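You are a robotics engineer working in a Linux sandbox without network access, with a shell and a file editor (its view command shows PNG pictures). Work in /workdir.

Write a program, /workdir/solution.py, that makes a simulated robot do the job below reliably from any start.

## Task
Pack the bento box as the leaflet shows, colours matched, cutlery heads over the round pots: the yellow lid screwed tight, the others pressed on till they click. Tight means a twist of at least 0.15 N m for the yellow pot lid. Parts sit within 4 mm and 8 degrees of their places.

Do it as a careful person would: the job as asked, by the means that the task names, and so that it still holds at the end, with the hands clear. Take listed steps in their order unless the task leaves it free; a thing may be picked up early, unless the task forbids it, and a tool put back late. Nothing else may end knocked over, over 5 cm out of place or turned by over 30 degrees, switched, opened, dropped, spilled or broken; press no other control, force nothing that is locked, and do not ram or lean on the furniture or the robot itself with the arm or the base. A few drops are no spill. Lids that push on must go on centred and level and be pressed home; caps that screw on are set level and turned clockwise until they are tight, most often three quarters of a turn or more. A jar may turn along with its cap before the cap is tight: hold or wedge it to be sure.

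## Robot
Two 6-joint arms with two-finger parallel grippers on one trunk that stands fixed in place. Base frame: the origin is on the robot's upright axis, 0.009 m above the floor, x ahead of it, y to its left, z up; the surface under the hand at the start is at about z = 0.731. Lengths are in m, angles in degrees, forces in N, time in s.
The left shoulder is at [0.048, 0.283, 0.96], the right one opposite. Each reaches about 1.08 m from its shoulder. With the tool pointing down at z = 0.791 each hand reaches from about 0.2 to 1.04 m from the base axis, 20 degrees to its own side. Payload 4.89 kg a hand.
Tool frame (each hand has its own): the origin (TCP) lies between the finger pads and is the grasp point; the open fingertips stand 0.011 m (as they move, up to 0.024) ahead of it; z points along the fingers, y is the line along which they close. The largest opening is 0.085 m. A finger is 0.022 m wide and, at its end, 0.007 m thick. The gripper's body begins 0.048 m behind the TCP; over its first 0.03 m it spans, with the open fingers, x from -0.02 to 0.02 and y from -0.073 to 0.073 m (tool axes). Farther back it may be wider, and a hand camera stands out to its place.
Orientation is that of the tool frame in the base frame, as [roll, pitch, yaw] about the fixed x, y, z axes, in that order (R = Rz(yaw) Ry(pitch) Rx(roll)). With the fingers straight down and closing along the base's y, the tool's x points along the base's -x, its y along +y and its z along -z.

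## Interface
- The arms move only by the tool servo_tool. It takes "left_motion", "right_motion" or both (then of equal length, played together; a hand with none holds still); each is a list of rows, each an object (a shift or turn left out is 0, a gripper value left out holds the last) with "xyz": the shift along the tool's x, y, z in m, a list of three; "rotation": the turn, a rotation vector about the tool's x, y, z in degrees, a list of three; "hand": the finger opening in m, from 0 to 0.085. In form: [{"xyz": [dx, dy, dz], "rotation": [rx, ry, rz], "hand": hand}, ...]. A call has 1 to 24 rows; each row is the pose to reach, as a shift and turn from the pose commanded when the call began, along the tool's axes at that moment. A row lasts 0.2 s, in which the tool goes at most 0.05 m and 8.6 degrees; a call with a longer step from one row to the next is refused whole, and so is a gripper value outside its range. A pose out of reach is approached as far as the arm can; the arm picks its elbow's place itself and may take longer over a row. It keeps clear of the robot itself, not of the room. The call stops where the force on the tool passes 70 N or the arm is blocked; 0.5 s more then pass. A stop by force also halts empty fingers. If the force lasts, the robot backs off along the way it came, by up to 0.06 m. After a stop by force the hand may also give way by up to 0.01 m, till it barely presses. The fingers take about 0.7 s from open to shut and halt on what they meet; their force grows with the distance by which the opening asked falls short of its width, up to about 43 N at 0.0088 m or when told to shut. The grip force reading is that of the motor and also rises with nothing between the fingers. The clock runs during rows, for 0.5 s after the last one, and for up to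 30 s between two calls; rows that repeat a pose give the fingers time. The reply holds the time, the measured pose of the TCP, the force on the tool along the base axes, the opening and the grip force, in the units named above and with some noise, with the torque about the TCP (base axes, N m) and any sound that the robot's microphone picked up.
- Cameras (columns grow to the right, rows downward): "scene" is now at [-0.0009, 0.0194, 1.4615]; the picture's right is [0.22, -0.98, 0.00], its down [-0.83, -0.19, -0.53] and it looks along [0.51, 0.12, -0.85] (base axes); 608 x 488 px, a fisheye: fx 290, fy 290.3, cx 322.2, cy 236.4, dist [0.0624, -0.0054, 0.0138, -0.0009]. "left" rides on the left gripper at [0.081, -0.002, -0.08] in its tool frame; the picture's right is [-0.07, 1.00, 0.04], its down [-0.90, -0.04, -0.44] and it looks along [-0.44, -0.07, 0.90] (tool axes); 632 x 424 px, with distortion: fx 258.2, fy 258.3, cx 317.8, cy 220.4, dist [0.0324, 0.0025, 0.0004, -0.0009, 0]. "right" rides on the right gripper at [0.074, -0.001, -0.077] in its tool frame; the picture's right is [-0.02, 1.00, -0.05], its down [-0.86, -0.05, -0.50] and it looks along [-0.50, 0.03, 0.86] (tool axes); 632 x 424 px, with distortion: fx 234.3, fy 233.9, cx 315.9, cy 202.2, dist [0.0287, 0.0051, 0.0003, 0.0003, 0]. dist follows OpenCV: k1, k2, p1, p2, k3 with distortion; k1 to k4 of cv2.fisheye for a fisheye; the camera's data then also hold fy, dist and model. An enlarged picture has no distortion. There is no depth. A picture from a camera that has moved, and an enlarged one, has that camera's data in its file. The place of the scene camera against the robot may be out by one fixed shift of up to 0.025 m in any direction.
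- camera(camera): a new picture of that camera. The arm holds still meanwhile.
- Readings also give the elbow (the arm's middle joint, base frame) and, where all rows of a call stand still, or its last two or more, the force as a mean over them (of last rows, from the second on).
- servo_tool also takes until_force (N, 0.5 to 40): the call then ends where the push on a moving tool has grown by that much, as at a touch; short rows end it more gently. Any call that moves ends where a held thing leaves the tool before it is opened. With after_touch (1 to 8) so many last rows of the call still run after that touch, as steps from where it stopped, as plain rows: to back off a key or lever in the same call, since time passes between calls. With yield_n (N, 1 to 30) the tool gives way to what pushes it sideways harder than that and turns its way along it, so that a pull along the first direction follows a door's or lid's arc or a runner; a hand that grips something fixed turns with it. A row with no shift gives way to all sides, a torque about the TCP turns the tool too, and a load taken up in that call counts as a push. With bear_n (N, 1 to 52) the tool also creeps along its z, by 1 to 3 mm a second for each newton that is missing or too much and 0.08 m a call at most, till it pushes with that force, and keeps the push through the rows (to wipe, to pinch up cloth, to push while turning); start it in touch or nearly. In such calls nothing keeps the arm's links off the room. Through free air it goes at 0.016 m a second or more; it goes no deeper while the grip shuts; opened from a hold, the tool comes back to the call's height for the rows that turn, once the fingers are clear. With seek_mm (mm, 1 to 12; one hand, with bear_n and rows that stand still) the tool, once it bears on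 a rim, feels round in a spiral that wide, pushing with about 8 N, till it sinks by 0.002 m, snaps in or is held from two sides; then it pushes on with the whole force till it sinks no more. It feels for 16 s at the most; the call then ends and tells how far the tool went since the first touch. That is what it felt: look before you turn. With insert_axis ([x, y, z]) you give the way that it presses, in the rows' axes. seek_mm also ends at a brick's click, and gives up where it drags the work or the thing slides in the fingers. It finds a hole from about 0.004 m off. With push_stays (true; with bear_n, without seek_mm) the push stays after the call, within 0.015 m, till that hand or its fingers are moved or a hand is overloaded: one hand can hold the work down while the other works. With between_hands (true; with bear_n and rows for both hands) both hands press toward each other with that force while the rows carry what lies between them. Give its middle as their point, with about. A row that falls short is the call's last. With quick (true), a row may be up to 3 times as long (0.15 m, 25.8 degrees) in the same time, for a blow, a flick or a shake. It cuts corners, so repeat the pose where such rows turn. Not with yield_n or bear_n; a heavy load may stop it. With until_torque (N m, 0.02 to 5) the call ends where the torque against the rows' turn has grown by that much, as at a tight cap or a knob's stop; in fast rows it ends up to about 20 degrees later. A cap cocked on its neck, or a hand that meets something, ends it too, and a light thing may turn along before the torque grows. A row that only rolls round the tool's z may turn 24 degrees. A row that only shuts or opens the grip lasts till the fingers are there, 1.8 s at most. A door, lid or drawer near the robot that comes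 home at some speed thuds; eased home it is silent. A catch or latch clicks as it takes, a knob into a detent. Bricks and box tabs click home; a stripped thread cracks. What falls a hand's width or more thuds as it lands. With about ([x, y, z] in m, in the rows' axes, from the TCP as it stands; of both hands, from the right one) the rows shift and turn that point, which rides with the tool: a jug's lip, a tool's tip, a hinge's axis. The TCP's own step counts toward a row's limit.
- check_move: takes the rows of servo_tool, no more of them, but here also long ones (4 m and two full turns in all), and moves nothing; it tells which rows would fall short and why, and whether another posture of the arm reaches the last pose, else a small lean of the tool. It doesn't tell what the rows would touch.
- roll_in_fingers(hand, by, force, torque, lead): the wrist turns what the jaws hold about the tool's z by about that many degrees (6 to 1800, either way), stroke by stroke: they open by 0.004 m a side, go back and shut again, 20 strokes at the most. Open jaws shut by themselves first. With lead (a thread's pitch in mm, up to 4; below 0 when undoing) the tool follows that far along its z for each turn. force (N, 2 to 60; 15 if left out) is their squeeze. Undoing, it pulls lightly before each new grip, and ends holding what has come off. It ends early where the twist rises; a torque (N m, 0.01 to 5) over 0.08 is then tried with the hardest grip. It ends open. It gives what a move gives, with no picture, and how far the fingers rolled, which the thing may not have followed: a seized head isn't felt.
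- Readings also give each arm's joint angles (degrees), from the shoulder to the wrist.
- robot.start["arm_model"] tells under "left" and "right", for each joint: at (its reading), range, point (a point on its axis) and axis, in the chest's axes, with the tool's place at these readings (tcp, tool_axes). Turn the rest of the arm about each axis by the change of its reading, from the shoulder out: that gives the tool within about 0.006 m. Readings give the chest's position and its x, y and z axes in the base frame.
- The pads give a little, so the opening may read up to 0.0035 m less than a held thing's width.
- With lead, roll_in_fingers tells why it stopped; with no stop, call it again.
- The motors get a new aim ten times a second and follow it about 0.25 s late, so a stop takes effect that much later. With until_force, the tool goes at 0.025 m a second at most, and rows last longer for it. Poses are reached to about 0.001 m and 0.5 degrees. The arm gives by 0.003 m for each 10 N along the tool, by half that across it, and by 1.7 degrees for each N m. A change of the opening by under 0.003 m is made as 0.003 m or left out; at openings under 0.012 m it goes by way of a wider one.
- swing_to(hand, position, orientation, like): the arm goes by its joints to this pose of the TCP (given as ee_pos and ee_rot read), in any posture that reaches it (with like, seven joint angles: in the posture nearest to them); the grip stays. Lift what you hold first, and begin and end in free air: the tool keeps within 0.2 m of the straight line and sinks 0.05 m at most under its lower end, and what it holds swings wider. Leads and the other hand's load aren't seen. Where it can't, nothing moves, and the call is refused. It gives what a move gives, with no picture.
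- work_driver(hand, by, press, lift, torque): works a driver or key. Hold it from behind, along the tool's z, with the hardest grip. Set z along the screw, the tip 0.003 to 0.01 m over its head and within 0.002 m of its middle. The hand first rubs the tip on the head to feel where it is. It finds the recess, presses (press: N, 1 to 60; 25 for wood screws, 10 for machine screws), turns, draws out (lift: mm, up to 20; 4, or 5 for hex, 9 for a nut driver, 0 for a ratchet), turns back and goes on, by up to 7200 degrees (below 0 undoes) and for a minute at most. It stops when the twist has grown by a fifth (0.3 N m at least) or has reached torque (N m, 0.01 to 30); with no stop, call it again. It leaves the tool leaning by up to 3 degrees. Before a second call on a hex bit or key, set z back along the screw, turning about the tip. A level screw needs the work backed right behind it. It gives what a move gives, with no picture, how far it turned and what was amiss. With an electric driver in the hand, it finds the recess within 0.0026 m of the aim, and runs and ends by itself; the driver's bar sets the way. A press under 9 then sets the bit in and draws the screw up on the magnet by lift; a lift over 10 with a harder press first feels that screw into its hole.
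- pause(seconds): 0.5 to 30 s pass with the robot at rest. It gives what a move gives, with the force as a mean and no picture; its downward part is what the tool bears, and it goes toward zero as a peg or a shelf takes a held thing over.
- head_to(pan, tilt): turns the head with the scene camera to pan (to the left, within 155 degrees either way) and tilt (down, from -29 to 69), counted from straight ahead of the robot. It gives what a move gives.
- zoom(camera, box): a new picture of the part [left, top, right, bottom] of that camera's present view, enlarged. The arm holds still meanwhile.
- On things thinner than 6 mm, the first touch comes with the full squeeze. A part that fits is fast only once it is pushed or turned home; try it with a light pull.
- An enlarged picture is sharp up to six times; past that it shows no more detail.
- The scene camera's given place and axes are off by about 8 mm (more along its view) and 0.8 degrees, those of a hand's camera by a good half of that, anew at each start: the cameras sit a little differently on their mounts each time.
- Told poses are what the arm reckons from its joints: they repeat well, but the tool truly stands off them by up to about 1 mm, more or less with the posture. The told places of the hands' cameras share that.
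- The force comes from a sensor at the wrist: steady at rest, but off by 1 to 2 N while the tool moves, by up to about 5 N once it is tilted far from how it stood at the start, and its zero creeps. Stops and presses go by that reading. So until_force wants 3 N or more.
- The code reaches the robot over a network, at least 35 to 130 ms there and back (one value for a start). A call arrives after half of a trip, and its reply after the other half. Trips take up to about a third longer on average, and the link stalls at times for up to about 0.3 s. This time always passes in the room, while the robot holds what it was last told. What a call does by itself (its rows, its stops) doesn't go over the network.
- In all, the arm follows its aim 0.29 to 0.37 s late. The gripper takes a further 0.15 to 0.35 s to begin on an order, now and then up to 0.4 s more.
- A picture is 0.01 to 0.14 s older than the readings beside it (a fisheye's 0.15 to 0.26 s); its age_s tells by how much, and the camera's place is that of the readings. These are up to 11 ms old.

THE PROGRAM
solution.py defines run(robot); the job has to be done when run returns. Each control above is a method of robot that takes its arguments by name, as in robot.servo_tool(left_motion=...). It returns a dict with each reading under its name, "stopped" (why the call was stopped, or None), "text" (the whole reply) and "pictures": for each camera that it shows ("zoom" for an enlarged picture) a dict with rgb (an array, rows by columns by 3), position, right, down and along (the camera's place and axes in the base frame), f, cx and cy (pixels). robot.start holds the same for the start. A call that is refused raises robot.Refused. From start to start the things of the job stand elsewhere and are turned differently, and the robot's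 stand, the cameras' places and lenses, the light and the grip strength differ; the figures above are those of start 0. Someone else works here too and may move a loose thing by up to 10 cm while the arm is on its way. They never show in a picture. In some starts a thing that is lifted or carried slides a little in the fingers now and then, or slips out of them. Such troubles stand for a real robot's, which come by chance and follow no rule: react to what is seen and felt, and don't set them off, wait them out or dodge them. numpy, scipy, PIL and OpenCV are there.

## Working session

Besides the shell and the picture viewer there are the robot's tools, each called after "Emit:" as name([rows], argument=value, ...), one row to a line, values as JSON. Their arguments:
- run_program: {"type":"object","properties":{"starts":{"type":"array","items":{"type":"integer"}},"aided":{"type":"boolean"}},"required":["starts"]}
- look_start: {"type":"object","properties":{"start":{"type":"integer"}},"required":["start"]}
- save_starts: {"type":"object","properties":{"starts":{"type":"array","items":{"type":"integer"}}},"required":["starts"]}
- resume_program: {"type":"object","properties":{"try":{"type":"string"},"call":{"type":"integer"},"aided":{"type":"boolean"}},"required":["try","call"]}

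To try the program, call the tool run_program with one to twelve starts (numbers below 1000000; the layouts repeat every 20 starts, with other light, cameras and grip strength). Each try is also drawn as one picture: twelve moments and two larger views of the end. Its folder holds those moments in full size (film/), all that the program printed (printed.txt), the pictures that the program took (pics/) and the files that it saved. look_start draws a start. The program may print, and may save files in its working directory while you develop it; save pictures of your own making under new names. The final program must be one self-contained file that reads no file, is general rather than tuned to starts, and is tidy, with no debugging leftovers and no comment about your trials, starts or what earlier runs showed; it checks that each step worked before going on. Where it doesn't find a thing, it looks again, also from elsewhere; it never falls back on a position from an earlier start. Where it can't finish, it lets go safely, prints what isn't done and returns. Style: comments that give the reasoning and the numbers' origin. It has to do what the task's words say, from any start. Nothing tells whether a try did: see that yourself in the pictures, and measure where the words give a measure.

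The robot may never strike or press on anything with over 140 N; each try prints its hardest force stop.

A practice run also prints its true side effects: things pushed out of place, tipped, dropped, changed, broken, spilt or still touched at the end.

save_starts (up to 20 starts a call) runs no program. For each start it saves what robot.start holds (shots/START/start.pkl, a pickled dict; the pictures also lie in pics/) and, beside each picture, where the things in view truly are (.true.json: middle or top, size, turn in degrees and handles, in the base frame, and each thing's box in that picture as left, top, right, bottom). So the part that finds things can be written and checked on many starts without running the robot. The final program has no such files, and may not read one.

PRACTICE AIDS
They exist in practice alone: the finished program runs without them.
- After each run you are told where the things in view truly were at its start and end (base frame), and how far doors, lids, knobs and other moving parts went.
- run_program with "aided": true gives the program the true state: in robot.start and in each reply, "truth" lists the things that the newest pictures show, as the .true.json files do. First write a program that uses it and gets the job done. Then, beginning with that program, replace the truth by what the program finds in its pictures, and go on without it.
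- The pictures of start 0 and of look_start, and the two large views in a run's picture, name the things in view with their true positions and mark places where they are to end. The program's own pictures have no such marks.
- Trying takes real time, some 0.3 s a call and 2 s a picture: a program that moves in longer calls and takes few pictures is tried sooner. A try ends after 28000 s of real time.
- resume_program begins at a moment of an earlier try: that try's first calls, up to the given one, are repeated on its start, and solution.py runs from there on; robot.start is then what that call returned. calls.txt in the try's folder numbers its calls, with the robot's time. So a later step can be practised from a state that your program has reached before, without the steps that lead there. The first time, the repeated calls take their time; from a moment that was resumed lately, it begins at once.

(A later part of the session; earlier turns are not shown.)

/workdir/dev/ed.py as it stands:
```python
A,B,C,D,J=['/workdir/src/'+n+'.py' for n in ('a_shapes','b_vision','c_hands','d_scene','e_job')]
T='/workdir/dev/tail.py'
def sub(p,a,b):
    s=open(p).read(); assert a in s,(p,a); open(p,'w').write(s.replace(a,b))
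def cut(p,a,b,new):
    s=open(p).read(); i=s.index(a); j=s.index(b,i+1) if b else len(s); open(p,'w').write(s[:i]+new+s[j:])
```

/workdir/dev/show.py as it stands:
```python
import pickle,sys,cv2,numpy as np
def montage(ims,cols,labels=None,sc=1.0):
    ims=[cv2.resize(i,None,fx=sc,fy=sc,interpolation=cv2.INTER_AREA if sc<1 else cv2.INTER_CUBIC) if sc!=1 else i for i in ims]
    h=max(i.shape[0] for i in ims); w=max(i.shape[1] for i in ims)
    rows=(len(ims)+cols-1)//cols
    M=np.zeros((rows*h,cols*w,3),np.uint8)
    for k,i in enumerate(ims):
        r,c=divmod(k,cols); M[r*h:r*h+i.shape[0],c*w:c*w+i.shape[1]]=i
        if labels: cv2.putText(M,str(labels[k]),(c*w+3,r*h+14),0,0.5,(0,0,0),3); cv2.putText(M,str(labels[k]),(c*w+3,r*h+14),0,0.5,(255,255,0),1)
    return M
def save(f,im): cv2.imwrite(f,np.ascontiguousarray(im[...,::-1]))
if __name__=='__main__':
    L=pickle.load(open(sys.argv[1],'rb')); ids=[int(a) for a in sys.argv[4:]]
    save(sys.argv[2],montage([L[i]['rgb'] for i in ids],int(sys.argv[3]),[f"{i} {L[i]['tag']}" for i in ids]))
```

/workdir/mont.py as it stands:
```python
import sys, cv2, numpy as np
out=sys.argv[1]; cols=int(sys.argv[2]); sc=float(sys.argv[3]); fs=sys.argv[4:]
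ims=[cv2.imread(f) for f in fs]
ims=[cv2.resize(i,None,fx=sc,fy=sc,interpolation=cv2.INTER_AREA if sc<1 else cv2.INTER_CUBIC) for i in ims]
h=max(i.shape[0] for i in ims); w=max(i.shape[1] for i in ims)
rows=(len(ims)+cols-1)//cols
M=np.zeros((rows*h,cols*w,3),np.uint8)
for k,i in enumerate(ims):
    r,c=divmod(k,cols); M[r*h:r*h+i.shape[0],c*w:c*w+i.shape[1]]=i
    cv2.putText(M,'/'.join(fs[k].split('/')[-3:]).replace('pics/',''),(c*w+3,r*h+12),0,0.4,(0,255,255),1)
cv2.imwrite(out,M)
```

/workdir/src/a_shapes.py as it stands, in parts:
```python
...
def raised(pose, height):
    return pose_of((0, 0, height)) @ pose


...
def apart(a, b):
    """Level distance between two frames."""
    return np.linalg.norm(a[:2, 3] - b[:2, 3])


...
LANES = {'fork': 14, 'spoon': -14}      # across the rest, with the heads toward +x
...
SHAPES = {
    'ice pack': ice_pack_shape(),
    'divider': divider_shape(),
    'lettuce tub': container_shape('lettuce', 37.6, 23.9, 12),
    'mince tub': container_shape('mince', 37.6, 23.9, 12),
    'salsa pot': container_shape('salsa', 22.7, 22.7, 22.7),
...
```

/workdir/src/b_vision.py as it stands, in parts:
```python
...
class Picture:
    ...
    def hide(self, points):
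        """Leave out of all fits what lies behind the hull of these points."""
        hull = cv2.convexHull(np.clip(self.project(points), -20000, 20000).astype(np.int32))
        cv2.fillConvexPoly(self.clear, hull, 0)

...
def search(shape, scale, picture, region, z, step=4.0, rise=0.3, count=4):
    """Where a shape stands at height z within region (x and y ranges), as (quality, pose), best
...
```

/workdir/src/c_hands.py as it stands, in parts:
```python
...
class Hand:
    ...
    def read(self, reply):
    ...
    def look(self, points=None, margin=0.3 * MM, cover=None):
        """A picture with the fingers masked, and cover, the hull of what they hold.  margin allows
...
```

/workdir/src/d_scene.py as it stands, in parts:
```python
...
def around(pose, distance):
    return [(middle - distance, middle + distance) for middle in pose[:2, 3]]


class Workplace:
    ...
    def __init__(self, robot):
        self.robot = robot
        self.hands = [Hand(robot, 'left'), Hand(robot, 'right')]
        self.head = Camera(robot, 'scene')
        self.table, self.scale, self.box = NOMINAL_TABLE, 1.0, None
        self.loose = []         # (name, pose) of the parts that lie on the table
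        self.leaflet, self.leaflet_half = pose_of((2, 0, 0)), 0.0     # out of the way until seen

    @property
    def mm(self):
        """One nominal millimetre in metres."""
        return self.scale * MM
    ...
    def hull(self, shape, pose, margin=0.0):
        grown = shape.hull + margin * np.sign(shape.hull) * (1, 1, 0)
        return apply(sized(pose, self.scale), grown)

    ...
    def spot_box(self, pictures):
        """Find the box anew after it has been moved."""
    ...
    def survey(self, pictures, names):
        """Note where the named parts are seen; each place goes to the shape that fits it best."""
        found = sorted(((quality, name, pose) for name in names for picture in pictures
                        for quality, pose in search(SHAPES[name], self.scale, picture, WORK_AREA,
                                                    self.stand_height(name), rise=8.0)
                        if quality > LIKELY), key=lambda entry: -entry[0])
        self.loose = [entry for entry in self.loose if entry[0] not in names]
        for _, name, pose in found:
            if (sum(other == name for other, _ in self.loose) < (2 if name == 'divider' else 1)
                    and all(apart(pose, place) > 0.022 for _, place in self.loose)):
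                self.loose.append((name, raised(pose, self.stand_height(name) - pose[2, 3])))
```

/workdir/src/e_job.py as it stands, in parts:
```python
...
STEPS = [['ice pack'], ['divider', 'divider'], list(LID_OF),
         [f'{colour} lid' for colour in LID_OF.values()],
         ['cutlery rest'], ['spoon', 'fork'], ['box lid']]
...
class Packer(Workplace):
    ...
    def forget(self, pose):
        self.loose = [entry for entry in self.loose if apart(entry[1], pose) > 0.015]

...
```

```bash
cd /workdir && cat src/e_job.py src/f_run.py
```

```text
# ----------------------------------------------------------------------------------- the job

LID_OF = {'lettuce tub': 'green', 'mince tub': 'brown', 'salsa pot': 'red', 'dressing pot': 'yellow'}
STEPS = [['ice pack'], ['divider', 'divider'], list(LID_OF),
         [f'{colour} lid' for colour in LID_OF.values()],
         ['cutlery rest'], ['spoon', 'fork'], ['box lid']]
RACK = Shape((38, 11), 2, 22, 180, [rim('warm', rounded(38, 11, 2), 22)], [])
# Where a part that caught on its guides is tried next (mm, tool axes): steps of about its play.
NUDGES = [(0, 0.9), (0, -0.9), (1.4, 0), (-1.4, 0), (1.4, 0.9), (-1.4, -0.9), (1.4, -0.9),
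          (-1.4, 0.9), (2.8, 0), (-2.8, 0)]
PATIENCE = 4        # setbacks in a row after which the job is given up
KNUCKLE = 0.036     # the knuckles, 38 mm above the fingertips, have to stay over the box's rim


class Part:
    """How a part is taken and where it goes, in nominal millimetres.

    width, tips, top: its width between the pads, the fingertips' lowest and highest level on it,
        and its height there.
    along: the places along it where it may be taken, the best first.
    on, places: what it goes on, and its places (x, y, z, yaw) in that thing's frame.
    entry, proud: the heights over its place at which it meets its guides, and up to which it may
        stand when it has been set between them.
    aside: how far the tool stands off (m, its x and y) so that the part does not hide its place.
    """

    def __init__(self, width, tips, top, along, on, places, entry, proud, aside=(0, 0)):
        self.width, self.tips, self.top, self.along = width, tips, top, along
        self.on, self.places, self.entry, self.proud, self.aside = on, places, entry, proud, aside


PARTS = {
    'ice pack': Part(24, (24, 36), 44, (0,), 'box', [(0, 0, FLOOR, 90)], 68, 14),
    'divider': Part(4, (26, 38), 44, (0, -12, 12), 'box',
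                    [(x, 0, FLOOR, 0) for x in (-58.7, 58.7)], 68, 14),
    'cutlery rest': Part(54, (2, 2), 14, (0, -15, 15, -30, 30), 'box', [(0, 0, 47.5, 0)], 24, 3.5),
    'box lid': Part(16, (19, 27), 34.5, (0,), 'box', [(0, 0, 64, 0)], 8, 3.5, (0, 0.045)),
}
for piece, lane in LANES.items():       # taken between the rest's posts
    PARTS[piece] = Part(12, (2.5, 4), 9, (-22, -10, -38), 'cutlery rest',
                        [(0.7, lane, REST_TOP, 0)], 8, 3.5, (0.035, 0))
for container, hue in LID_OF.items():
    # Round things go in with the fingers along the box, where there is the most room.
    oblong = SHAPES[container].symmetry > 0
    grips = (0, -8, 8) if oblong else (0,)
    PARTS[container] = Part(2 * SHAPES[container].half[1], (26, 33), 38, grips, 'box',
                            [(*SEATS[hue], FLOOR, 0 if oblong else 90)], 6, 2.5)
    PARTS[f'{hue} lid'] = Part(2 * SHAPES[f'{hue} lid'].half[1], (5 if oblong else 3.5, 6), 11,
                               grips, container, [(0, 0, 30, 0)], 9,
                               6.3 if hue == 'yellow' else 3.5, (-0.045, 0))


class Packer(Workplace):
    def __init__(self, robot):
        super().__init__(robot)
        self.to_do = [list(step) for step in STEPS]
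        self.packed = {}        # name: pose in the box's frame
        self.racks = []
        self.failed_grasps = []

    def in_frame(self, x, y, z, yaw=0.0):
        return pose_of(np.multiply((x, y, z), self.mm), yaw)

    def place_of(self, name):
        """Where the next part of this name belongs, in the box's frame."""
        part = PARTS[name]
        place = self.in_frame(*part.places[self.to_do[0].count(name) - 1])
        if name == 'divider':       # its inner slot is in the ice pack, which has 1.5 mm of play
            inner, reach = self.packed['ice pack'][:2, 3], 100 * self.mm * np.sign(place[0, 3])
            return place @ pose_of((*inner / 2, 0), -np.degrees(inner[1] / reach))
        return place if part.on == 'box' else self.packed[part.on] @ place

    # ------------------------------------------------------------------------------- taking

    def room(self, tool, opening, pose):
        """The gap between the gripper and all that stands round the part at pose."""
        things = [(SHAPES[name], place) for name, place in self.loose if apart(place, pose) > 0.015]
        things += [(BOX, self.box)] + [(RACK, place) for place in self.racks]
        x, y, z = apply(inverse(tool), np.vstack([self.hull(*thing) for thing in things])).T
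        gaps = []
        for xs, ys, zs in gripper_blocks(opening):
            # Heights are known better than places, so a gap overhead counts threefold.
            gaps += [np.max([xs[0] - x, x - xs[1], ys[0] - y, y - ys[1], 3 * (z - zs[1])], 0).min(),
                     self.leaflet_gap(apply(tool, list(product(xs, ys, zs))))]
        return min(gaps)

    def hand_for(self, pose):
        return max(self.hands, key=lambda hand: (hand.reaches(pose[:3, 3]), hand.sign * pose[1, 3]))

    def best_grasp(self, name, pose):
        """(merit, hand, tool pose, opening) of the grasp with the most room."""
        part, shape = PARTS[name], SHAPES[name]
        width = part.width * self.mm
        over_rim = self.table + BOX_HEIGHT * self.mm - KNUCKLE - pose[2, 3]
        low, high = np.multiply(part.tips, self.mm)
        if name in LID_OF:
            low = max(low, over_rim - FLOOR * self.mm)
        tips = [low, np.clip(over_rim, low, high)]
        hand = self.hand_for(pose)
        grasps = []
        for along, tip, turn in product(part.along, tips,
                                        range(0, 360, 180 if shape.symmetry else 15)):
            grip = tool_pose((along * self.mm, 0, tip + tip_reach(width)), turn)
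            tools = [pose @ grip]
            if shape.symmetry == 360:
                tools.append(self.box @ self.place_of(name) @ grip)
            # A camera on the robot's side stays clear of the leaflet.
            cost = (MM * (part.along.index(along) + tips.index(tip))
                    + 2 * MM * (yaw_of(tools[0]) / 180) ** 2
                    + sum(abs(hand.wrist(tool)) > WRIST_RANGE for tool in tools)
                    + 10 * MM * sum(apart(tool, tools[0]) < 4 * MM
                                    and abs(turn_between(tool, tools[0])[2]) < 20
                                    for tool in self.failed_grasps))
            for play in (0.012, 0.007) if width > 0.01 else (0.012,):
                merit = min(self.room(tools[0], width + play, pose), 0.005) + 0.3 * play - cost
                grasps.append((merit, hand, tools[0], width + play))
        return max(grasps, key=lambda grasp: grasp[0])

    def recognise(self, picture, names, pose, distance, heights):
        """The best match near a pose among the named parts, as (name, pose), or None."""
        found = [(quality, name, raised(place, z - place[2, 3]))
                 for name, z in product(sorted(set(names)), heights)
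                 for quality, place in search(SHAPES[name], self.scale, picture,
                                              around(pose, distance), z)
                 if name not in self.packed or apart(place, self.box @ self.packed[name]) > 0.02]
        quality, name, place = max(found, key=lambda entry: entry[0], default=(0, None, None))
        return (name, place) if quality > FOUND else None

    def forget(self, pose):
        self.loose = [entry for entry in self.loose if apart(entry[1], pose) > 0.015]

    def wanted(self):
        """This step's parts whose places are known."""
        return [entry for entry in self.loose if entry[0] in self.to_do[0]]

    def look_from_above(self, spot, heights):
        """Look for this step's parts round a spot, with the nearer hand's camera."""
        hand = self.hand_for(spot)
        self.make_room_for(hand)
        hand.travel(tool_pose((*spot[:2, 3], self.clear_height + 0.07), 0), self.clear_height,
                    opening=0.085)
        picture = hand.look()
        seen = self.recognise(picture, self.to_do[0], spot, 0.17, heights)
        if seen:
            self.forget(seen[1])
            self.loose.append(seen)

    def look_about(self):
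        """Look for this step's parts: with the head, then in the box, then all over the table."""
        pictures = self.head_pictures()
        self.spot_box(pictures)
        self.survey(pictures, {name for step in self.to_do for name in step})
        if not self.wanted():
            levels = {0, FLOOR, 34, 42, 48, 55}     # the floor and what may stand on it
            self.look_from_above(self.box, [self.table + level * self.mm for level in levels])
        for y, x in product((-0.15, -0.42, 0.15, 0.42), (0.43, 0.66)):
            if not self.wanted():
                self.look_from_above(pose_of((x, y, 0)), [self.stand_height(self.to_do[0][0])])

    def approach(self):
        """Bring a hand over one of this step's parts, and follow the part until it is seen to lie
        still right under the fingers.  Returns its name, its pose and the grasp."""
        if not self.wanted():
            self.look_about()
        if not self.wanted():
            raise Setback(f'no {self.to_do[0][0]} is to be seen')
        name, pose = max(self.wanted(), key=lambda entry: self.best_grasp(*entry)[0])
        grasp = self.best_grasp(name, pose)
        for near in (False, True, True, True):
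            _, hand, tool, opening = grasp
            self.make_room_for(hand)
            height = self.clear_height + (0 if near else 0.04)
            hand.travel(raised(tool, height - tool[2, 3]), height, opening=0.085)
            picture = hand.look(self.hull(SHAPES[name], pose, 25))
            seen = (self.recognise(picture, self.to_do[0], pose, 0.016, [pose[2, 3]])
                    or self.recognise(hand.look(), self.to_do[0], pose, 0.13, [pose[2, 3]]))
            self.forget(pose)
            if seen is None:
                raise Setback(f'the {name} is not where it was seen')
            self.forget(seen[1])
            self.loose.append(seen)
            still = near and apart(seen[1], pose) < 3 * MM
            name, pose = seen
            grasp = self.best_grasp(name, pose)
            if still and grasp[1] is hand:
                return name, pose, grasp
        raise Setback(f'the {name} does not lie still')

    def grips(self, hand, name):
        """Close the fingers, gently on the thin cups.  Returns whether the part is between them."""
        width = PARTS[name].width * self.mm
        squeeze = 0.004 if name in LID_OF else 0.012
        hand.holding = None
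        hand.fingers(width - squeeze)
        if -0.75 * min(squeeze, width, 0.006) < hand.opening - width < 2 * MM:
            hand.holding = name
        return hand.holding == name

    def take(self):
        """Grip one of this step's parts.  Returns the hand, the part's name and its pose."""
        name, pose, (_, hand, tool, opening) = self.approach()
        hand.move(raised(tool, self.clear_height - tool[2, 3]), opening=opening)
        top = pose[2, 3] + PARTS[name].top * self.mm
        met = hand.feel(raised(tool, top + tip_reach(opening) + 4 * MM - tool[2, 3]), step=5 * MM)
        seen, support = fit_standing(SHAPES[name], self.scale,
                                     [hand.look(self.hull(SHAPES[name], pose, 12))], pose)
        if support < LIKELY or apart(seen, pose) > 2.5 * MM:
            raise Setback(f'the {name} is no longer where it was seen')
        if met or hand.feel(tool, step=3 * MM) or not self.grips(hand, name):
            self.failed_grasps.append(tool)
            hand.fingers(opening)
            raise Setback(f'the fingers did not get round the {name}')
        self.forget(pose)
        pose = pose_of((*seen[:2, 3], pose[2, 3]), yaw_of(seen if SHAPES[name].symmetry else tool))
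        if name == 'divider':
            self.racks.append(raised(pose, self.table - pose[2, 3]))
        return hand, name, pose

    def lift(self, hand, name, pose):
        """Returns the part's pose in the hand."""
        held = inverse(tool_pose(hand.position, yaw_of(hand.pose))) @ pose
        held[1, 3], held[:3, :3] = 0, held[:3, :3].round()    # the pads centre it and square it
        hand.rise(0.02, step=0.006)
        above = raised(hand.aim, self.carry_height - (hand.pose @ held)[2, 3])
        hand.move(above, self.before_leaflet(name, above), step=0.015)
        return held

    def before_leaflet(self, name, tool):
        """The nearest pose from which a carried part can be turned and moved aside freely."""
        radius = max(np.linalg.norm(SHAPES[name].half) * self.mm, 0.07)
        overlap = (inverse(self.leaflet) @ tool)[0, 3] + radius - 0.03   # it leans away that far
        return pose_of(-max(overlap, 0) * self.leaflet[:3, 0]) @ tool

    # ------------------------------------------------------------------------------ placing

    @property
    def carry_height(self):
        """Height of a carried part's underside: low, in case it should fall."""
        return self.table + BOX_HEIGHT * self.mm + 0.012

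    def over(self, goal, held):
        return raised(goal, self.carry_height - (goal @ held)[2, 3])

    def goal_for(self, hand, name, held, like=None):
        """The tool pose that puts the held part in its place; of equal ones, the nearest to the
        yaw 'like', else the one with the camera on the robot's side."""
        turns = (0,) if SHAPES[name].symmetry == 360 else (0, 180)
        goals = [self.box @ self.place_of(name) @ pose_of(yaw=turn) @ inverse(held) for turn in turns]
        return min(goals, key=lambda goal: (abs(hand.wrist(goal)) > WRIST_RANGE,
                                            abs(wrap(yaw_of(goal) - (like or 0)))))

    def find_box(self, hand, tool, aside=0.0, cover=None):
        """Measure the box with the tool at this height and turn.  The camera sees little behind
        itself, so it goes over the near wall.  cover: what the hand holds, in the tool's frame."""
        for enough in (0.7, 0.45):
            back = abs((inverse(self.box) @ tool)[:2, 0]) @ BOX_HALF * self.mm - hand.mount[0, 3]
            station = pose_of((*(self.box - tool)[:2, 3], 0)) @ tool
            hand.travel(station @ pose_of((back - 0.005, aside, 0)), station[2, 3])
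            picture = hand.look(self.hull(BOX, self.box, 15), cover=cover)
            pose, support = fit_pose(BOX, self.scale, [picture], self.box, (2, 2, 0.3), (0, 0, 2))
            if support > enough:
                self.note_box(pose)
                return picture
            self.spot_box([hand.look(cover=cover), self.head.enlarge(
                told_pose(self.head.lens), self.hull(BOX, self.box, 120))])
        raise Setback('the box is not where it was')

    def sight_held(self, hand, name, held):
        """The part's pose in the hand.  It may have slid down between the pads, less likely in
        any other way, so a move is believed only where it fits the picture that much better."""
        shape = SHAPES[name]
        picture = hand.look(self.hull(shape, hand.pose @ held, 14))

        def fit(along, drop, free_along, free_drop):
            guess = hand.pose @ pose_of((along * MM, 0, drop * MM)) @ held
            return fit_pose(shape, self.scale, [picture], guess, (free_along, 0.4, free_drop),
                            (0.1, free_along / 8, 0.2 if shape.symmetry else 0), pivot=hand.pose)

        def merit(entry):
            move = inverse(hand.pose) @ entry[0] @ inverse(held)
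            along, _, drop = move[:3, 3] / MM
            return entry[1] - 0.03 * (abs(along) + tilt_of(move) + max(-drop, 0.2 * drop))

        fits = [fit(0, 0, 0.5, 0.2)] + [fit(0, drop, 0.2, 5) for drop in (0, 5, 10)]
        fits += [fit(along, 4, 5, 5) for along in (0, -6, 6)]
        pose, support = max(fits, key=merit)
        if support < FOUND:
            raise Setback(f'the {name} is not seen in the fingers')
        return inverse(hand.pose) @ pose

    def sight(self, hand, name, held):
        """From over the rim, measure the box, what the part goes on, and the held part."""
        part, cover = PARTS[name], self.hull(SHAPES[name], held, 4)
        pictures = [self.find_box(hand, self.over(self.goal_for(hand, name, held), held),
                                  part.aside[1], cover)]
        if part.on != 'box':
            hover = self.over(self.goal_for(hand, name, held, yaw_of(hand.pose)), held)
            hand.move(hover @ pose_of((*part.aside, 0)))
            base, pose = SHAPES[part.on].without_foot(), self.box @ self.packed[part.on]
            pictures.append(hand.look(self.hull(base, pose, 12), cover=cover))
            for picture, other in product(pictures, self.packed.keys() & LANES.keys()):
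                picture.hide(self.hull(SHAPES[other], self.box @ self.packed[other], -1))
            pose, support = fit_pose(base, self.scale, pictures, pose, (1, 1, 0),
                                     (0, 0, 1 if base.symmetry else 0), 3.0)
            if support > LIKELY:
                self.packed[part.on] = inverse(self.box) @ pose
        return self.sight_held(hand, name, held)

    def lower(self, hand, goal, part, nudges, seek=False):
        """Lower the held part until it stands.  If it catches on its guides, it is lifted and
        tried a little aside, or with seek slid about on them.  Returns whether it stands at the
        right depth."""
        def height():
            return hand.position[2] - goal[2, 3]

        proud, beyond = part.proud * self.mm, -3.5 * MM
        # A finger's sloping back may brush the box's rim on the way, which stops the first call.
        hand.feel(raised(goal, part.entry * self.mm + 3 * MM), step=4 * MM)
        hand.feel(raised(goal, beyond - 1.5 * MM), step=1.5 * MM)
        if seek and height() > proud:
            hand.bear(8, seek_mm=4)
        for nudge in nudges:
            if height() > proud:
                aside = goal @ pose_of(np.multiply((*nudge, 0), MM))
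                hand.move(raised(hand.aim, 3 * MM), raised(aside, height() + 4 * MM))
                hand.feel(raised(aside, beyond - 1.5 * MM), step=1.5 * MM)
        return beyond < height() <= proud and np.linalg.norm(turn_between(goal, hand.pose)) < 4

    def box_is_there(self, hand, cover):
        """Whether the box has stood still while the hand went down into it."""
        picture = hand.look(cover=cover)
        return fit_pose(BOX, self.scale, [picture], self.box, (2, 2, 0.3), (0, 0, 2))[1] > LIKELY

    def off_the_wall(self, name, goal, held):
        """A finger is 13 mm thick, and a tub's lid leaves a nominal 12.4 mm to the box's wall.  So
        the hand leans inward, about the lid's inner edge; once let go, the lid drops level."""
        inward = np.sign((self.box - goal)[:3, 3] @ goal[:3, 1])
        lean = 2.3 * max(0, 13.3 - 12.4 * self.scale)
        edge = pose_of((0, inward * SHAPES[name].half[1] * self.mm, held[2, 3]))
        return goal @ edge @ twist((0, 0, 0), (inward * np.radians(lean), 0, 0)) @ inverse(edge)

    def set_in(self, hand, name, held):
        part = PARTS[name]
        cramped = part.on.endswith('tub')
        for attempt in range(3):
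            held = self.sight(hand, name, held)
            goal = self.goal_for(hand, name, held, yaw_of(hand.pose))
            if cramped:
                goal = self.off_the_wall(name, goal, held)
            hover = self.over(goal, held)
            hand.move(hover, step=0.02)
            # A part that has slid in the fingers also stops high, so it is soon looked at again.
            # Seeking can swivel a long part in the fingers, so there it comes last.
            if self.lower(hand, goal, part, NUDGES if attempt else NUDGES[:4],
                          seek=attempt >= (0 if cramped else 1 if 'lid' in name else 2)):
                if apart(hand.pose, goal) > 3 * MM:     # seeking drags the light box along
                    self.box[:2, 3] += (hand.pose - goal)[:2, 3]
                on_floor = part.places[0][2] == FLOOR   # where the depth is right anywhere
                if attempt or not on_floor or self.box_is_there(hand, self.hull(SHAPES[name], held)):
                    return
            hand.move(raised(hand.aim, 0.01), hover, step=0.008)
        raise Setback(f'the {name} does not go in')

    def put_back(self, hand, name, tool):
        """Set the held part down where it was taken or, failing that, where it is."""
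        above = raised(tool, self.carry_height - self.table)
        try:
            hand.travel(self.before_leaflet(name, above), above[2, 3])
            hand.move(above)
            self.lower(hand, tool, PARTS[name], NUDGES)
        except Setback:
            if self.grips(hand, name):
                hand.holding = None
                hand.feel(raised(hand.aim, tool[2, 3] - hand.aim[2, 3]))

    def let_go(self, hand, name):
        hand.holding = None
        hand.relax()
        hand.fingers(max(PARTS[name].width * self.mm + 0.003, 0.014))
        self.withdraw(hand)

    def withdraw(self, hand):
        if hand.position[2] < self.clear_height + 0.02:
            hand.rise(0.015, step=0.004)
            hand.rise(max(0.01, self.clear_height - hand.position[2]))

    def lean_on(self, hand, name, yaw):
        """Set the shut fingertips on the middle of a lid.  Returns how high the lid stands."""
        pose = self.box @ self.place_of(name)
        goal = tool_pose(pose[:3, 3] + (PARTS[name].top * self.mm + tip_reach(0)) * UP, yaw)
        hand.move(raised(goal, hand.position[2] - goal[2, 3]))
        if hand.opening > 2 * MM:
            hand.fingers(0)
        if not hand.feel(raised(goal, 0.008), step=5 * MM):
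            hand.feel(raised(goal, -0.004), step=1.5 * MM)
        height = hand.position[2] - goal[2, 3]
        if not -2.5 * MM < height < (PARTS[name].proud + 1.5) * self.mm:
            raise Setback(f'the {name} does not lie true')
        return height

    def press_home(self, hand, name, clicks):
        """Press until the lid has clicked, or at least has sunk as it does then.  Push fits take
        up to 45 N."""
        height = self.lean_on(hand, name, yaw_of(hand.pose))
        for force in (15, 30, 52):
            hand.bear(force)
            if hand.clicks > clicks:
                break
        hand.lift_off()
        if hand.clicks == clicks:
            sunk = height - self.lean_on(hand, name, yaw_of(hand.pose))
            hand.lift_off()
            if sunk < 0.9 * MM:
                raise Setback(f'the {name} does not click')

    def screw_tight(self, hand):
        """There is no room to hold the pot, so it is wedged by pressing it on the box's floor.
        A grip slides at 25 N, too little for that, so the fingertips turn the lid from on top.
        Each newton holds the pot with about 0.006 N m."""
        def stroke(force, torque):
            heights.append(self.lean_on(hand, 'yellow lid', 72))
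            stopped = hand.screw(144, force, torque)
            hand.lift_off()
            return stopped

        heights = []
        if not (any(stroke(30, 0.12) and heights[-1] < 2.5 * MM for _ in range(8))
                and any(stroke(52, torque) for torque in (0.24, 0.24, 0.21, 0.18, 0.16))):
            raise Setback('the yellow lid does not get tight')

    def inspect(self, hand, name):
        """Check in a picture that the part is in its place, and note its exact pose."""
        shape, place = SHAPES[name].without_foot(), self.place_of(name)
        for side, turn in enumerate((0, 90)):
            above = tool_pose((*hand.position[:2], self.clear_height + 0.03),
                              wrap(yaw_of(self.box @ place) + turn, 180))
            hand.travel(above, above[2, 3], opening=0.085)
            if name != 'box lid':
                self.find_box(hand, above)
            above[:2, 3] = (self.box @ place)[:2, 3]
            hand.move(above @ pose_of((shape.half[side] * self.mm - hand.mount[0, 3] - 0.012, 0, 0)))
            picture = hand.look(self.hull(shape, self.box @ place, 12))
            pose, support = fit_pose(shape, self.scale, [picture], self.box @ place, (2, 2, 0),
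                                     (0, 0, 2 if shape.symmetry else 0), 3.0)
            if (support > 0.6 and apart(pose, self.box @ place) < 3.5 * MM
                    and colour_match(shape, self.scale, picture, pose) > FOUND):
                self.packed[name] = inverse(self.box) @ pose
                return
        raise Setback(f'the {name} is not seen in its place')

    def pack_one(self):
        hand, name, pose = self.take()
        grasp, clicks = hand.pose, hand.clicks
        try:
            self.set_in(hand, name, self.lift(hand, name, pose))
            if name == 'yellow lid':    # the fingers keep it level until its thread has caught
                hand.screw(48, 8, 0.15)
        except Setback:
            if self.grips(hand, name):
                self.put_back(hand, name, grasp)
            self.let_go(hand, name)
            below = hand.pose @ inverse(grasp) @ pose
            self.loose.append((name, pose_of((*below[:2, 3], pose[2, 3]), yaw_of(below))))
            raise
        self.let_go(hand, name)
        if name == 'yellow lid':
            self.screw_tight(hand)
        elif name.endswith('lid'):
            self.press_home(hand, name, clicks)
        self.inspect(hand, name)
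        self.to_do[0].remove(name)
        self.to_do = [step for step in self.to_do if step]

    def pack(self):
        setbacks = 0
        while self.to_do:
            try:
                self.pack_one()
                setbacks = 0
            except Setback as setback:
                setbacks += 1
                if setbacks == PATIENCE:
                    raise
                print(f'{setback}; trying again')
                for hand in self.hands:
                    self.withdraw(hand)


def run(robot):
    packer = Packer(robot)
    try:
        packer.set_up()
        packer.pack()
        print('The bento box is packed and shut.')
    except (Setback, robot.Refused) as reason:
        print(f"Giving up: {reason}.  Not done: {', '.join(sum(packer.to_do, []))}.")
    for hand in packer.hands:
        try:
            packer.park(hand)
        except (Setback, robot.Refused) as reason:
            print(f'The {hand.side} hand is not parked: {reason}.')
```

```bash
cd /workdir && ls runs/026_start22/ runs/026_start22/dbg | tail -40; ls runs/026_start22/pics | tail -20; sed -n 500,545p runs/026_start22/calls.txt | cut -c1-200; cat dev/v.sh; cat dev/build.sh; cat dev/final.sh
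```

```text
513.jpg
513.pkl
514.jpg
514.pkl
516.jpg
516.pkl
517.jpg
517.pkl
519.jpg
519.pkl
520.jpg
520.pkl
524.jpg
524.pkl
525.jpg
525.pkl
526.jpg
526.pkl
528.jpg
528.pkl
529.jpg
529.pkl
531.jpg
531.pkl
532.jpg
532.pkl
533.jpg
533.pkl
535.jpg
535.pkl
536.jpg
536.pkl
538.jpg
538.pkl
539.jpg
539.pkl
540.jpg
540.pkl
541.jpg
541.pkl
582_zoom.json
582_zoom.png
584_zoom.json
584_zoom.png
585_zoom.json
585_zoom.png
586_zoom.json
586_zoom.png
588_zoom.json
588_zoom.png
589_zoom.json
589_zoom.png
591_zoom.json
591_zoom.png
592_zoom.json
592_zoom.png
593_zoom.json
593_zoom.png
594_zoom.json
594_zoom.png
500 938.3 s servo_tool
501 938.4 s zoom
502 939.9 s servo_tool
503 940.0 s zoom
504 944.4 s servo_tool
505 944.5 s zoom
506 944.7 s zoom
507 944.8 s zoom
508 950.2 s servo_tool
509 950.3 s zoom
510 950.5 s zoom
511 955.1 s servo_tool
512 955.3 s zoom
513 955.4 s zoom
514 955.5 s zoom
515 960.9 s servo_tool
516 961.0 s zoom
517 961.2 s zoom
518 963.7 s servo_tool
519 963.8 s zoom
520 963.9 s zoom
521 965.8 s servo_tool
522 967.0 s servo_tool
523 971.0 s servo_tool
524 971.1 s zoom
525 971.3 s zoom
526 971.4 s zoom
527 976.8 s servo_tool
528 976.9 s zoom
529 977.1 s zoom
530 981.8 s servo_tool
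531 981.9 s zoom
532 982.0 s zoom
533 982.1 s zoom
534 987.5 s servo_tool
535 987.6 s zoom
536 987.8 s zoom
537 990.3 s servo_tool
538 990.4 s zoom
539 990.5 s zoom
540 990.7 s zoom
541 990.8 s zoom
# compact view of a run's detail: v.sh RUN FROM TO
awk -v a=${2:-0} -v b=${3:-9999} '{ if ($1 ~ /^[0-9]+$/) n=$1; if (n>=a && n<=b) print }' /workdir/runs/${1%_*}_start$(echo $1 | grep -q _ && echo ${1#*_} || echo "*")/detail.txt | grep -v "travel<\|<take .*/0 $\|rise<take" | sed "s/{'until_force': 4.0}//; s/  */ /g" | cut -c1-${W:-260}
cd /workdir && cat src/[a-e]_*.py dev/tail.py > solution.py && python3 -m py_compile solution.py
cd /workdir && cat src/[a-f]_*.py > solution.py && python3 -m py_compile solution.py
```

```bash
cd /workdir && python3 mont.py tmp/a.png 3 0.6 runs/026_start22/dbg/505.jpg runs/026_start22/dbg/506.jpg runs/026_start22/dbg/507.jpg runs/026_start22/dbg/509.jpg runs/026_start22/dbg/510.jpg runs/026_start22/dbg/520.jpg; grep -n "survey\|fork" runs/026_start22/detail.txt | head -40 | cut -c1-250
```

```text
51:scale 1.0547 table 0.7305 brown lid [559 -297] 176; green lid [508 -418] 50; red lid [805 -442] 0; divider [482 -129] 175; divider [492 -168] 175; box lid [748 327] 179; ice pack [539 76] 72; lettuce tub [610 -197] 62; salsa pot [734 -365] 0; minc
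587:==== state 476 left [['spoon', 'fork']] cpu 25
589:    478 search fork [0.47 0.28] [468.3 129.1 730.5] -105.5
592:    480 search fork [0.49 0.48] [468.3 128.9 730.4] -105.5
626:==== state 503 left [['fork']] cpu 25
629:    510 search fork [0.48 0.33 0.32 0.21] [701.7 100.6 730.4] -95.4
630:!!!! 510 the fork is not where it was seen; trying again
633:    517 search fork [0.52 0.33 0.32 0.19] [702.2 100.9 730.4] -95.4
635:    520 search fork [0.40 0.35 0.30 0.21] [736.7 75.6 730.4] 85.4
636:!!!! 520 the fork is not where it was seen; trying again
641:    529 search fork [0.48 0.34 0.32 0.24] [701.8 101.1 730.4] -95.4
642:!!!! 529 the fork is not where it was seen; trying again
645:    536 search fork [0.51 0.30 0.30 0.17] [702.2 101.0 730.4] -95.4
647:    539 search fork [0.45 0.28 0.25 0.23] [736.6 75.2 730.5] 85.5
648:!!!! 539 gave up: the fork is not where it was seen
649:!!!! 541 left: [['fork'], ['box lid']] calls 541 cpu 29
```

View /workdir/tmp/a.png

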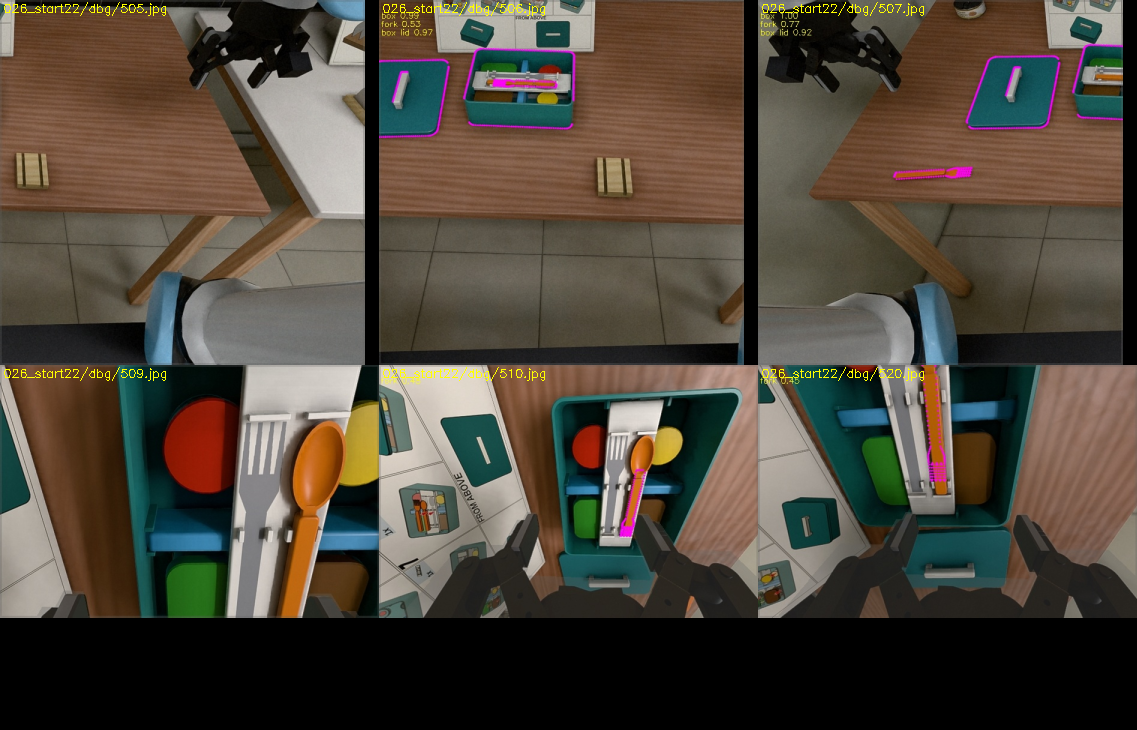

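```bash
cd /workdir && sed -n 51p runs/026_start22/detail.txt; sed -n 585,600p runs/026_start22/detail.txt | cut -c1-250; cat dev/off.py; cat dev/tail.py
```

```text
scale 1.0547 table 0.7305 brown lid [559 -297] 176; green lid [508 -418] 50; red lid [805 -442] 0; divider [482 -129] 175; divider [492 -168] 175; box lid [748 327] 179; ice pack [539 76] 72; lettuce tub [610 -197] 62; salsa pot [734 -365] 0; mince tub [814 -158] 70; cutlery rest [580 330] -98; dressing pot [723 -187] 0; spoon [494 452] -88; yellow lid [721 -529] 0; fork [471 132] -105
475 l move<inspect 2  p [735.7 16.1 879.4] [179.9 0.1 -94.3] F [-0.2 -1.2 -0.5] T [0.14 0.04 -0.04] w 85.3/0 
    476 fit inspect cutlery rest 0.89 d [0.4 0.1 0.0] [0.0 0.0 0.2] at [737.6 38.2 780.6] -94.2
==== state 476 left [['spoon', 'fork']] cpu 25
477 l move<travel<approach 12  p [477.5 155.1 888.6] [-179.8 -0.1 -105.7] F [0.3 -0.6 0.4] T [0.07 0.11 -0.02] w 85.3/0 
    478 search fork [0.47 0.28] [468.3 129.1 730.5] -105.5
    478 search spoon [0.94 0.56] [468.5 129.7 730.0] -105.4
479 l move<travel<approach 5  p [474.6 152.3 850.0] [-179.8 -0.1 -105.7] F [-0.1 -1.0 -0.2] T [0.15 0.06 -0.02] w 85.3/0 
    480 search fork [0.49 0.48] [468.3 128.9 730.4] -105.5
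    480 search spoon [0.94 0.94] [468.5 129.5 730.0] -105.4
== approach spoon [468.5 129.5 730.5] -105.4 merit 8.3 room 100.9
481 l move<take 2  p [474.6 152.3 850.1] [-179.8 -0.1 -105.7] F [-0.2 -1.2 0.0] T [0.19 0.04 -0.01] w 24.8/0 
482 l feel<take 17 {'until_force': 4.0} p [475.1 152.1 768.1] [-179.8 -0.1 -105.3] F [0.0 -0.9 0.2] T [0.13 0.06 -0.01] w 24.8/0 
    483 fit take spoon 0.94 d [-0.0 -0.0 -0.7] [0.0 0.0 -0.0] at [468.4 129.5 729.8] -105.4
484 l feel<take 4 {'until_force': 4.0} p [475.0 152.2 758.2] [-179.9 -0.1 -105.2] F [0.7 -0.4 -0.2] T [0.04 0.16 -0.04] w 24.8/0 
485 l fingers<grips<take 2  p [475.0 152.2 758.2] [-179.8 -0.1 -105.2] F [0.7 -0.4 -0.3] T [0.04 0.14 -0.04] w 13.0/33 
486 l move<rise<lift 5  p [475.4 152.1 777.8] [-179.9 -0.1 -105.2] F [0.4 -0.6 -0.2] T [0.09 0.13 -0.05] w 13.0/34 
import pickle,sys,time,glob,numpy as np,cv2
src=''.join(open(f).read() for f in sorted(glob.glob('/workdir/src/[a-z]_*.py')))
exec(src,globals())
sys.path.insert(0,'/workdir/dev')
from show import montage,save
class Cam:
    def __init__(s,name,err): s.name=name; s.error=err
def load(path):
    D=pickle.load(open(path,'rb'))
    cams={n:Cam(n,e) for n,e in D['err'].items()}
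    pics=[]
    for d in D['log']:
        p=Picture(d,cams[d['camera']]); p.data=d; pics.append(p)
        if 'clear' in d: p.clear=d['clear']
    return D,cams,pics
def draw(p,items,scale,im=None):
    if im is None:
        im=(p.rgb*255).astype(np.uint8).copy()
        im[p.clear==0]=im[p.clear==0]*0.6+40
    for shape,pose in items:
        T=inverse(p.pose)@sized(pose,scale)
        pts,ac,c=shape.outline(inverse(T)[:3,3])
        for u,v in p.pixels(apply(T,pts[c])):
            if abs(u)<5000 and abs(v)<5000: cv2.circle(im,(int(u*16),int(v*16)),14,(255,0,255),-1,cv2.LINE_AA,4)
    return im
def loadp(path):
    D=pickle.load(open(path,'rb')); p=Picture(D['data'],Cam(D['camera'],D['err']))
    p.clear=np.unpackbits(D['clear'])[:p.clear.size].reshape(p.clear.shape); p.D=D
    return p
def f1(v,n=1): return '['+' '.join('%.*f'%(n,x) for x in np.ravel(v))+']'


# ------------------------------------------------------------------ development wrapper
import pickle, time, os, traceback, json
CFG=json.load(open('/workdir/dev/cfg.json'))
DET=open('detail.txt','w')
def det(*a): print(*a,file=DET,flush=True)
def f1(v,n=1): return '['+' '.join('%.*f'%(n,x) for x in np.ravel(v))+']'
class Spy:
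    def __init__(s,robot): s.r=robot; s.n=0; s.start=robot.start; s.Refused=robot.Refused; s.truth=None
    def __getattr__(s,name):
        if name.startswith('__'): raise AttributeError(name)
        def call(**kw):
            rep=getattr(s.r,name)(**kw); s.n+=1
            if rep.get('truth'): s.truth=rep['truth']
            if name=='servo_tool':
                side='left' if 'left_motion' in kw else 'right'; rows=kw[side+'_motion']
                import inspect as I
                who='<'.join(f.function for f in I.stack(0)[2:7] if f.function not in ('follow','pack_one','pack','run','w','<module>','_run_code','_run_module_as_main'))
                extra=[l for l in rep['text'].split('\n') if not l.startswith(('clock','left_','right_','chest','head pan','left joints','right joints'))]
                det(s.n,side[0],who,len(rows),{k:v for k,v in kw.items() if 'motion' not in k} or '','p',f1(np.array(rep[side+'_ee_pos'])*1000),f1(rep[side+'_ee_rot']),'F',f1(rep[side+'_wrist_force']),'T',f1(rep[side+'_wrist_torque'],2),'w %.1f/%.0f'%(rep[side+'_gripper_width']*1000,rep[side+'_finger_force']),' | '.join(l[:18] if 'as much as was asked' in l else l[:CFG.get('txt',200)] for l in extra))
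            return rep
        return call
SPY=None; PICS=[]
_pi=Picture.__init__
def pi(self,data,camera):
    _pi(self,data,camera); self.n=SPY.n; self.data=data; self.fits=[]; self.truth=SPY.truth; PICS.append(self)
    flush(6)
Picture.__init__=pi
def flush(keep):
    os.makedirs('dbg',exist_ok=True)
    while len(PICS)>keep:
        p=PICS.pop(0)
        im=p.data['rgb'].copy(); im[p.clear==0]=im[p.clear==0]*0.7+30
        best={}
        for name,shape,scale,pose,sup in p.fits:
            if sup>=best.get(name,(0,0,0,0.3))[3]: best[name]=(shape,scale,pose,sup)
        for k,(name,(shape,scale,pose,sup)) in enumerate(best.items()):
            T=inverse(p.pose)@sized(pose,scale); pts,ac,c=shape.outline(inverse(T)[:3,3])
            for u,v in p.pixels(apply(T,pts[c])):
                if abs(u)<5000 and abs(v)<5000: cv2.circle(im,(int(u*16),int(v*16)),18,(255,0,255),-1,cv2.LINE_AA,4)
            cv2.putText(im,'%s %.2f'%(name,sup),(3,30+14*k),0,0.45,(255,255,0),1)
        cv2.imwrite('dbg/%03d.jpg'%p.n,im[...,::-1])
        pickle.dump(dict(data=p.data,clear=np.packbits(p.clear),camera=p.camera.name,err=p.camera.error,truth=p.truth,fits=[(n,sc,po,su) for n,sh,sc,po,su in p.fits]),open('dbg/%03d.pkl'%p.n,'wb'))
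_fp=fit_pose
def fit_pose(shape,scale,pictures,pose,shift,turn,*a,**k):
    r=_fp(shape,scale,pictures,pose,shift,turn,*a,**k)
    name=next((n for n,s in list(SHAPES.items())+[('box',BOX)] if s.patches is shape.patches),getattr(shape,'name','other'))
    for p in pictures: p.fits.append((name,shape,scale,r[0],r[1]))
    import sys
    f=sys._getframe(1); who=f.f_code.co_name
    if who=='fit_standing': who=f.f_back.f_code.co_name
    if who=='fit': who='held'
    if who!='search':
        d=inverse(pose)@r[0]
        det('   ',pictures[0].n,'fit',who,name,'%.2f'%r[1],'d',f1(d[:3,3]*1000),f1(turn_between(pose,r[0])),'at',f1(r[0][:3,3]*1000),'%.1f'%yaw_of(r[0]))
    return r
_se=search
def search(shape,scale,picture,*a,**k):
    r=_se(shape,scale,picture,*a,**k)
    if picture.camera.name!='scene' and shape is not DOTS and r and r[0][0]>0.3:
        det('   ',picture.n,'search',next((n for n,s in SHAPES.items() if s is shape),'other'),f1([q for q,_ in r],2),f1(r[0][1][:3,3]*1000),'%.1f'%yaw_of(r[0][1]))
    return r
def wrapm(cls,name,fn):
    o=getattr(cls,name)
    def w(self,*a,**k):
        r=o(self,*a,**k); fn(self,r,*a); return r
    setattr(cls,name,w)
def state(w):
    os.makedirs('state',exist_ok=True)
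    d={k:v for k,v in w.__dict__.items() if k not in('robot','hands','head')}
    pickle.dump(dict(d=d,start=SPY.start,err=[c.error for c in (w.head,w.hands[0].camera,w.hands[1].camera)]),open('state/%d.pkl'%SPY.n,'wb'))
wrapm(Packer,'approach',lambda w,r:det('== approach',r[0],f1(r[1][:3,3]*1000),'%.1f'%yaw_of(r[1]),'merit %.1f'%(r[2][0]*1000),'room %.1f'%(1000*w.room(r[2][2],r[2][3],r[1]))))
wrapm(Packer,'lower',lambda w,r,hand,goal,*a:det('== lower',hand.holding,r,'off',f1(1000*apply(inverse(goal),hand.position)),f1(turn_between(goal,hand.pose))))
wrapm(Packer,'lean_on',lambda w,r,hand,name,yaw:det('== lean',name,'%.1f'%(1000*r)))
TN={'spoon':'travel spoon','fork':'travel fork','green lid':'green tub lid','brown lid':'brown tub lid','red lid':'red pot lid','yellow lid':'yellow pot lid','box lid':'bento lid'}
def truly(name,near):
    c=[t for t in SPY.truth or [] if t['name']==TN.get(name,name)]
    return min(c,key=lambda t:np.linalg.norm(np.array(t['centre'])-near)) if c else None
def sh(w,r,hand,name,held):
    mid=(0,0,{'box lid':18.1}.get(name,SHAPES[name].height/2)*w.mm)
    a,b=apply(held,mid),apply(r,mid); t=truly(name,hand.position)
    det('== held',name,'seen',f1(1000*(b-a)),'tilt %.1f'%tilt_of(hand.pose@r),*(('true',f1(1000*(apply(inverse(hand.pose),t['centre'])-a)),t['tilt']) if t else ()))
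wrapm(Packer,'sight_held',sh)
_print=print
def print(*a,**k):
    _print(*a,**k)
    if 'file' not in k: _print('!!!!',SPY.n,*a,file=DET,flush=True)
def done(w,r): state(w); det('==== state',SPY.n,'left',w.to_do[:1],'cpu %.0f'%time.process_time())
wrapm(Packer,'pack_one',done); wrapm(Packer,'set_up',done)
def run(robot):
    global SPY
    SPY=Spy(robot)
    resumed=robot.start.get('clock',1)>0
    if resumed:
        S=pickle.load(open(CFG['state'],'rb')); SPY.start=S['start']; n0=int(os.path.basename(CFG['state'])[:-4])
    w=Packer(SPY)
    try:
        if resumed:
            w.__dict__.update(S['d'])
            for c,e in zip((w.head,w.hands[0].camera,w.hands[1].camera),S['err']): c.error=e
            SPY.n=n0; rep=SPY.pause(seconds=0.5)
            for h in w.hands: h.read(rep)
        else:
            w.set_up()
            det('leaflet',f1(w.leaflet[:2,3]*1000),yaw_of(w.leaflet),w.leaflet_half)
            det('scale %.4f table %.4f'%(w.scale,w.table),'; '.join('%s %s %d'%(n,f1(p[:2,3]*1000,0),yaw_of(p)) for n,p in w.loose))
        if resumed and CFG.get('exec'): exec(open(CFG['exec']).read(),dict(globals(),w=w))
        else: w.pack()
        for h in w.hands: w.park(h)
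    except Setback as e:
        print('gave up:',e)
        for h in w.hands: h.look()
    except Exception:
        det(traceback.format_exc()); print(traceback.format_exc()[-120:])
    finally:
        flush(0); print('left:',w.to_do,'calls',SPY.n,'cpu %.0f'%time.process_time())
```

```bash
cd /workdir && python3 - <<'E'
exec(open('dev/ed.py').read())
sub(D,"""        self.loose = [entry for entry in self.loose if entry[0] not in names]
        for _, name, pose in found:
            if (sum(other == name for other, _ in self.loose) < (2 if name == 'divider' else 1)
                    and all(apart(pose, place) > 0.022 for _, place in self.loose)):
""","""        self.loose = []
        for _, name, pose in found:
            barred = self.loose + [entry for entry in self.disproved if entry[0] == name]
            if (sum(other == name for other, _ in self.loose) < (2 if name == 'divider' else 1)
                    and all(apart(pose, place) > 0.022 for _, place in barred)):
""")
sub(D,"""        self.loose = []         # (name, pose) of the parts that lie on the table
""","""        self.loose = []         # (name, pose) of the parts that lie on the table
        self.disproved = []     # ... and of those that a close look did not bear out
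""")
sub(J,"""    def recognise(self, picture, names, pose, distance, heights):
        \"\"\"The best match near a pose among the named parts, as (name, pose), or None.\"\"\"
        found = [(quality, name, raised(place, z - place[2, 3]))
                 for name, z in product(sorted(set(names)), heights)
                 for quality, place in search(SHAPES[name], self.scale, picture,
                                              around(pose, distance), z)
                 if name not in self.packed or apart(place, self.box @ self.packed[name]) > 0.02]
""","""    def hide_packed(self, pictures):
        \"\"\"Mask those of this step's parts that are in place, as they look like the next one.\"\"\"
        for picture, name in product(pictures, self.packed.keys() & STEPS[-len(self.to_do)]):
            picture.hide(self.hull(SHAPES[name], self.box @ self.packed[name], -1))

    def recognise(self, picture, pose, distance, heights):
        \"\"\"The best match near a pose among this step's parts, as (name, pose), or None.\"\"\"
        self.hide_packed([picture])
        found = [(quality, name, raised(place, z - place[2, 3]))
                 for name, z in product(sorted(set(self.to_do[0])), heights)
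                 for quality, place in search(SHAPES[name], self.scale, picture,
                                              around(pose, distance), z)]
""")
sub(J,"""        picture = hand.look()
        seen = self.recognise(picture, self.to_do[0], spot, 0.17, heights)
""","""        seen = self.recognise(hand.look(), spot, 0.17, heights)
""")
sub(J,"""        self.spot_box(pictures)
        self.survey(""","""        self.spot_box(pictures)
        self.hide_packed(pictures)
        self.survey(""")
sub(J,"""            seen = (self.recognise(picture, self.to_do[0], pose, 0.016, [pose[2, 3]])
                    or self.recognise(hand.look(), self.to_do[0], pose, 0.13, [pose[2, 3]]))
            self.forget(pose)
            if seen is None:
""","""            seen = (self.recognise(picture, pose, 0.016, [pose[2, 3]])
                    or self.recognise(hand.look(), pose, 0.13, [pose[2, 3]]))
            self.forget(pose)
            if seen is None:
                self.disproved.append((name, pose))
""")
sub(J,"""            for picture, other in product(pictures, self.packed.keys() & LANES.keys()):
                picture.hide(self.hull(SHAPES[other], self.box @ self.packed[other], -1))
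""","""            self.hide_packed(pictures)
""")
E
sh dev/build.sh && echo '{"state":"/workdir/runs/026_start22/state/503.pkl"}' > dev/cfg.json
```

```text
(no output)
```

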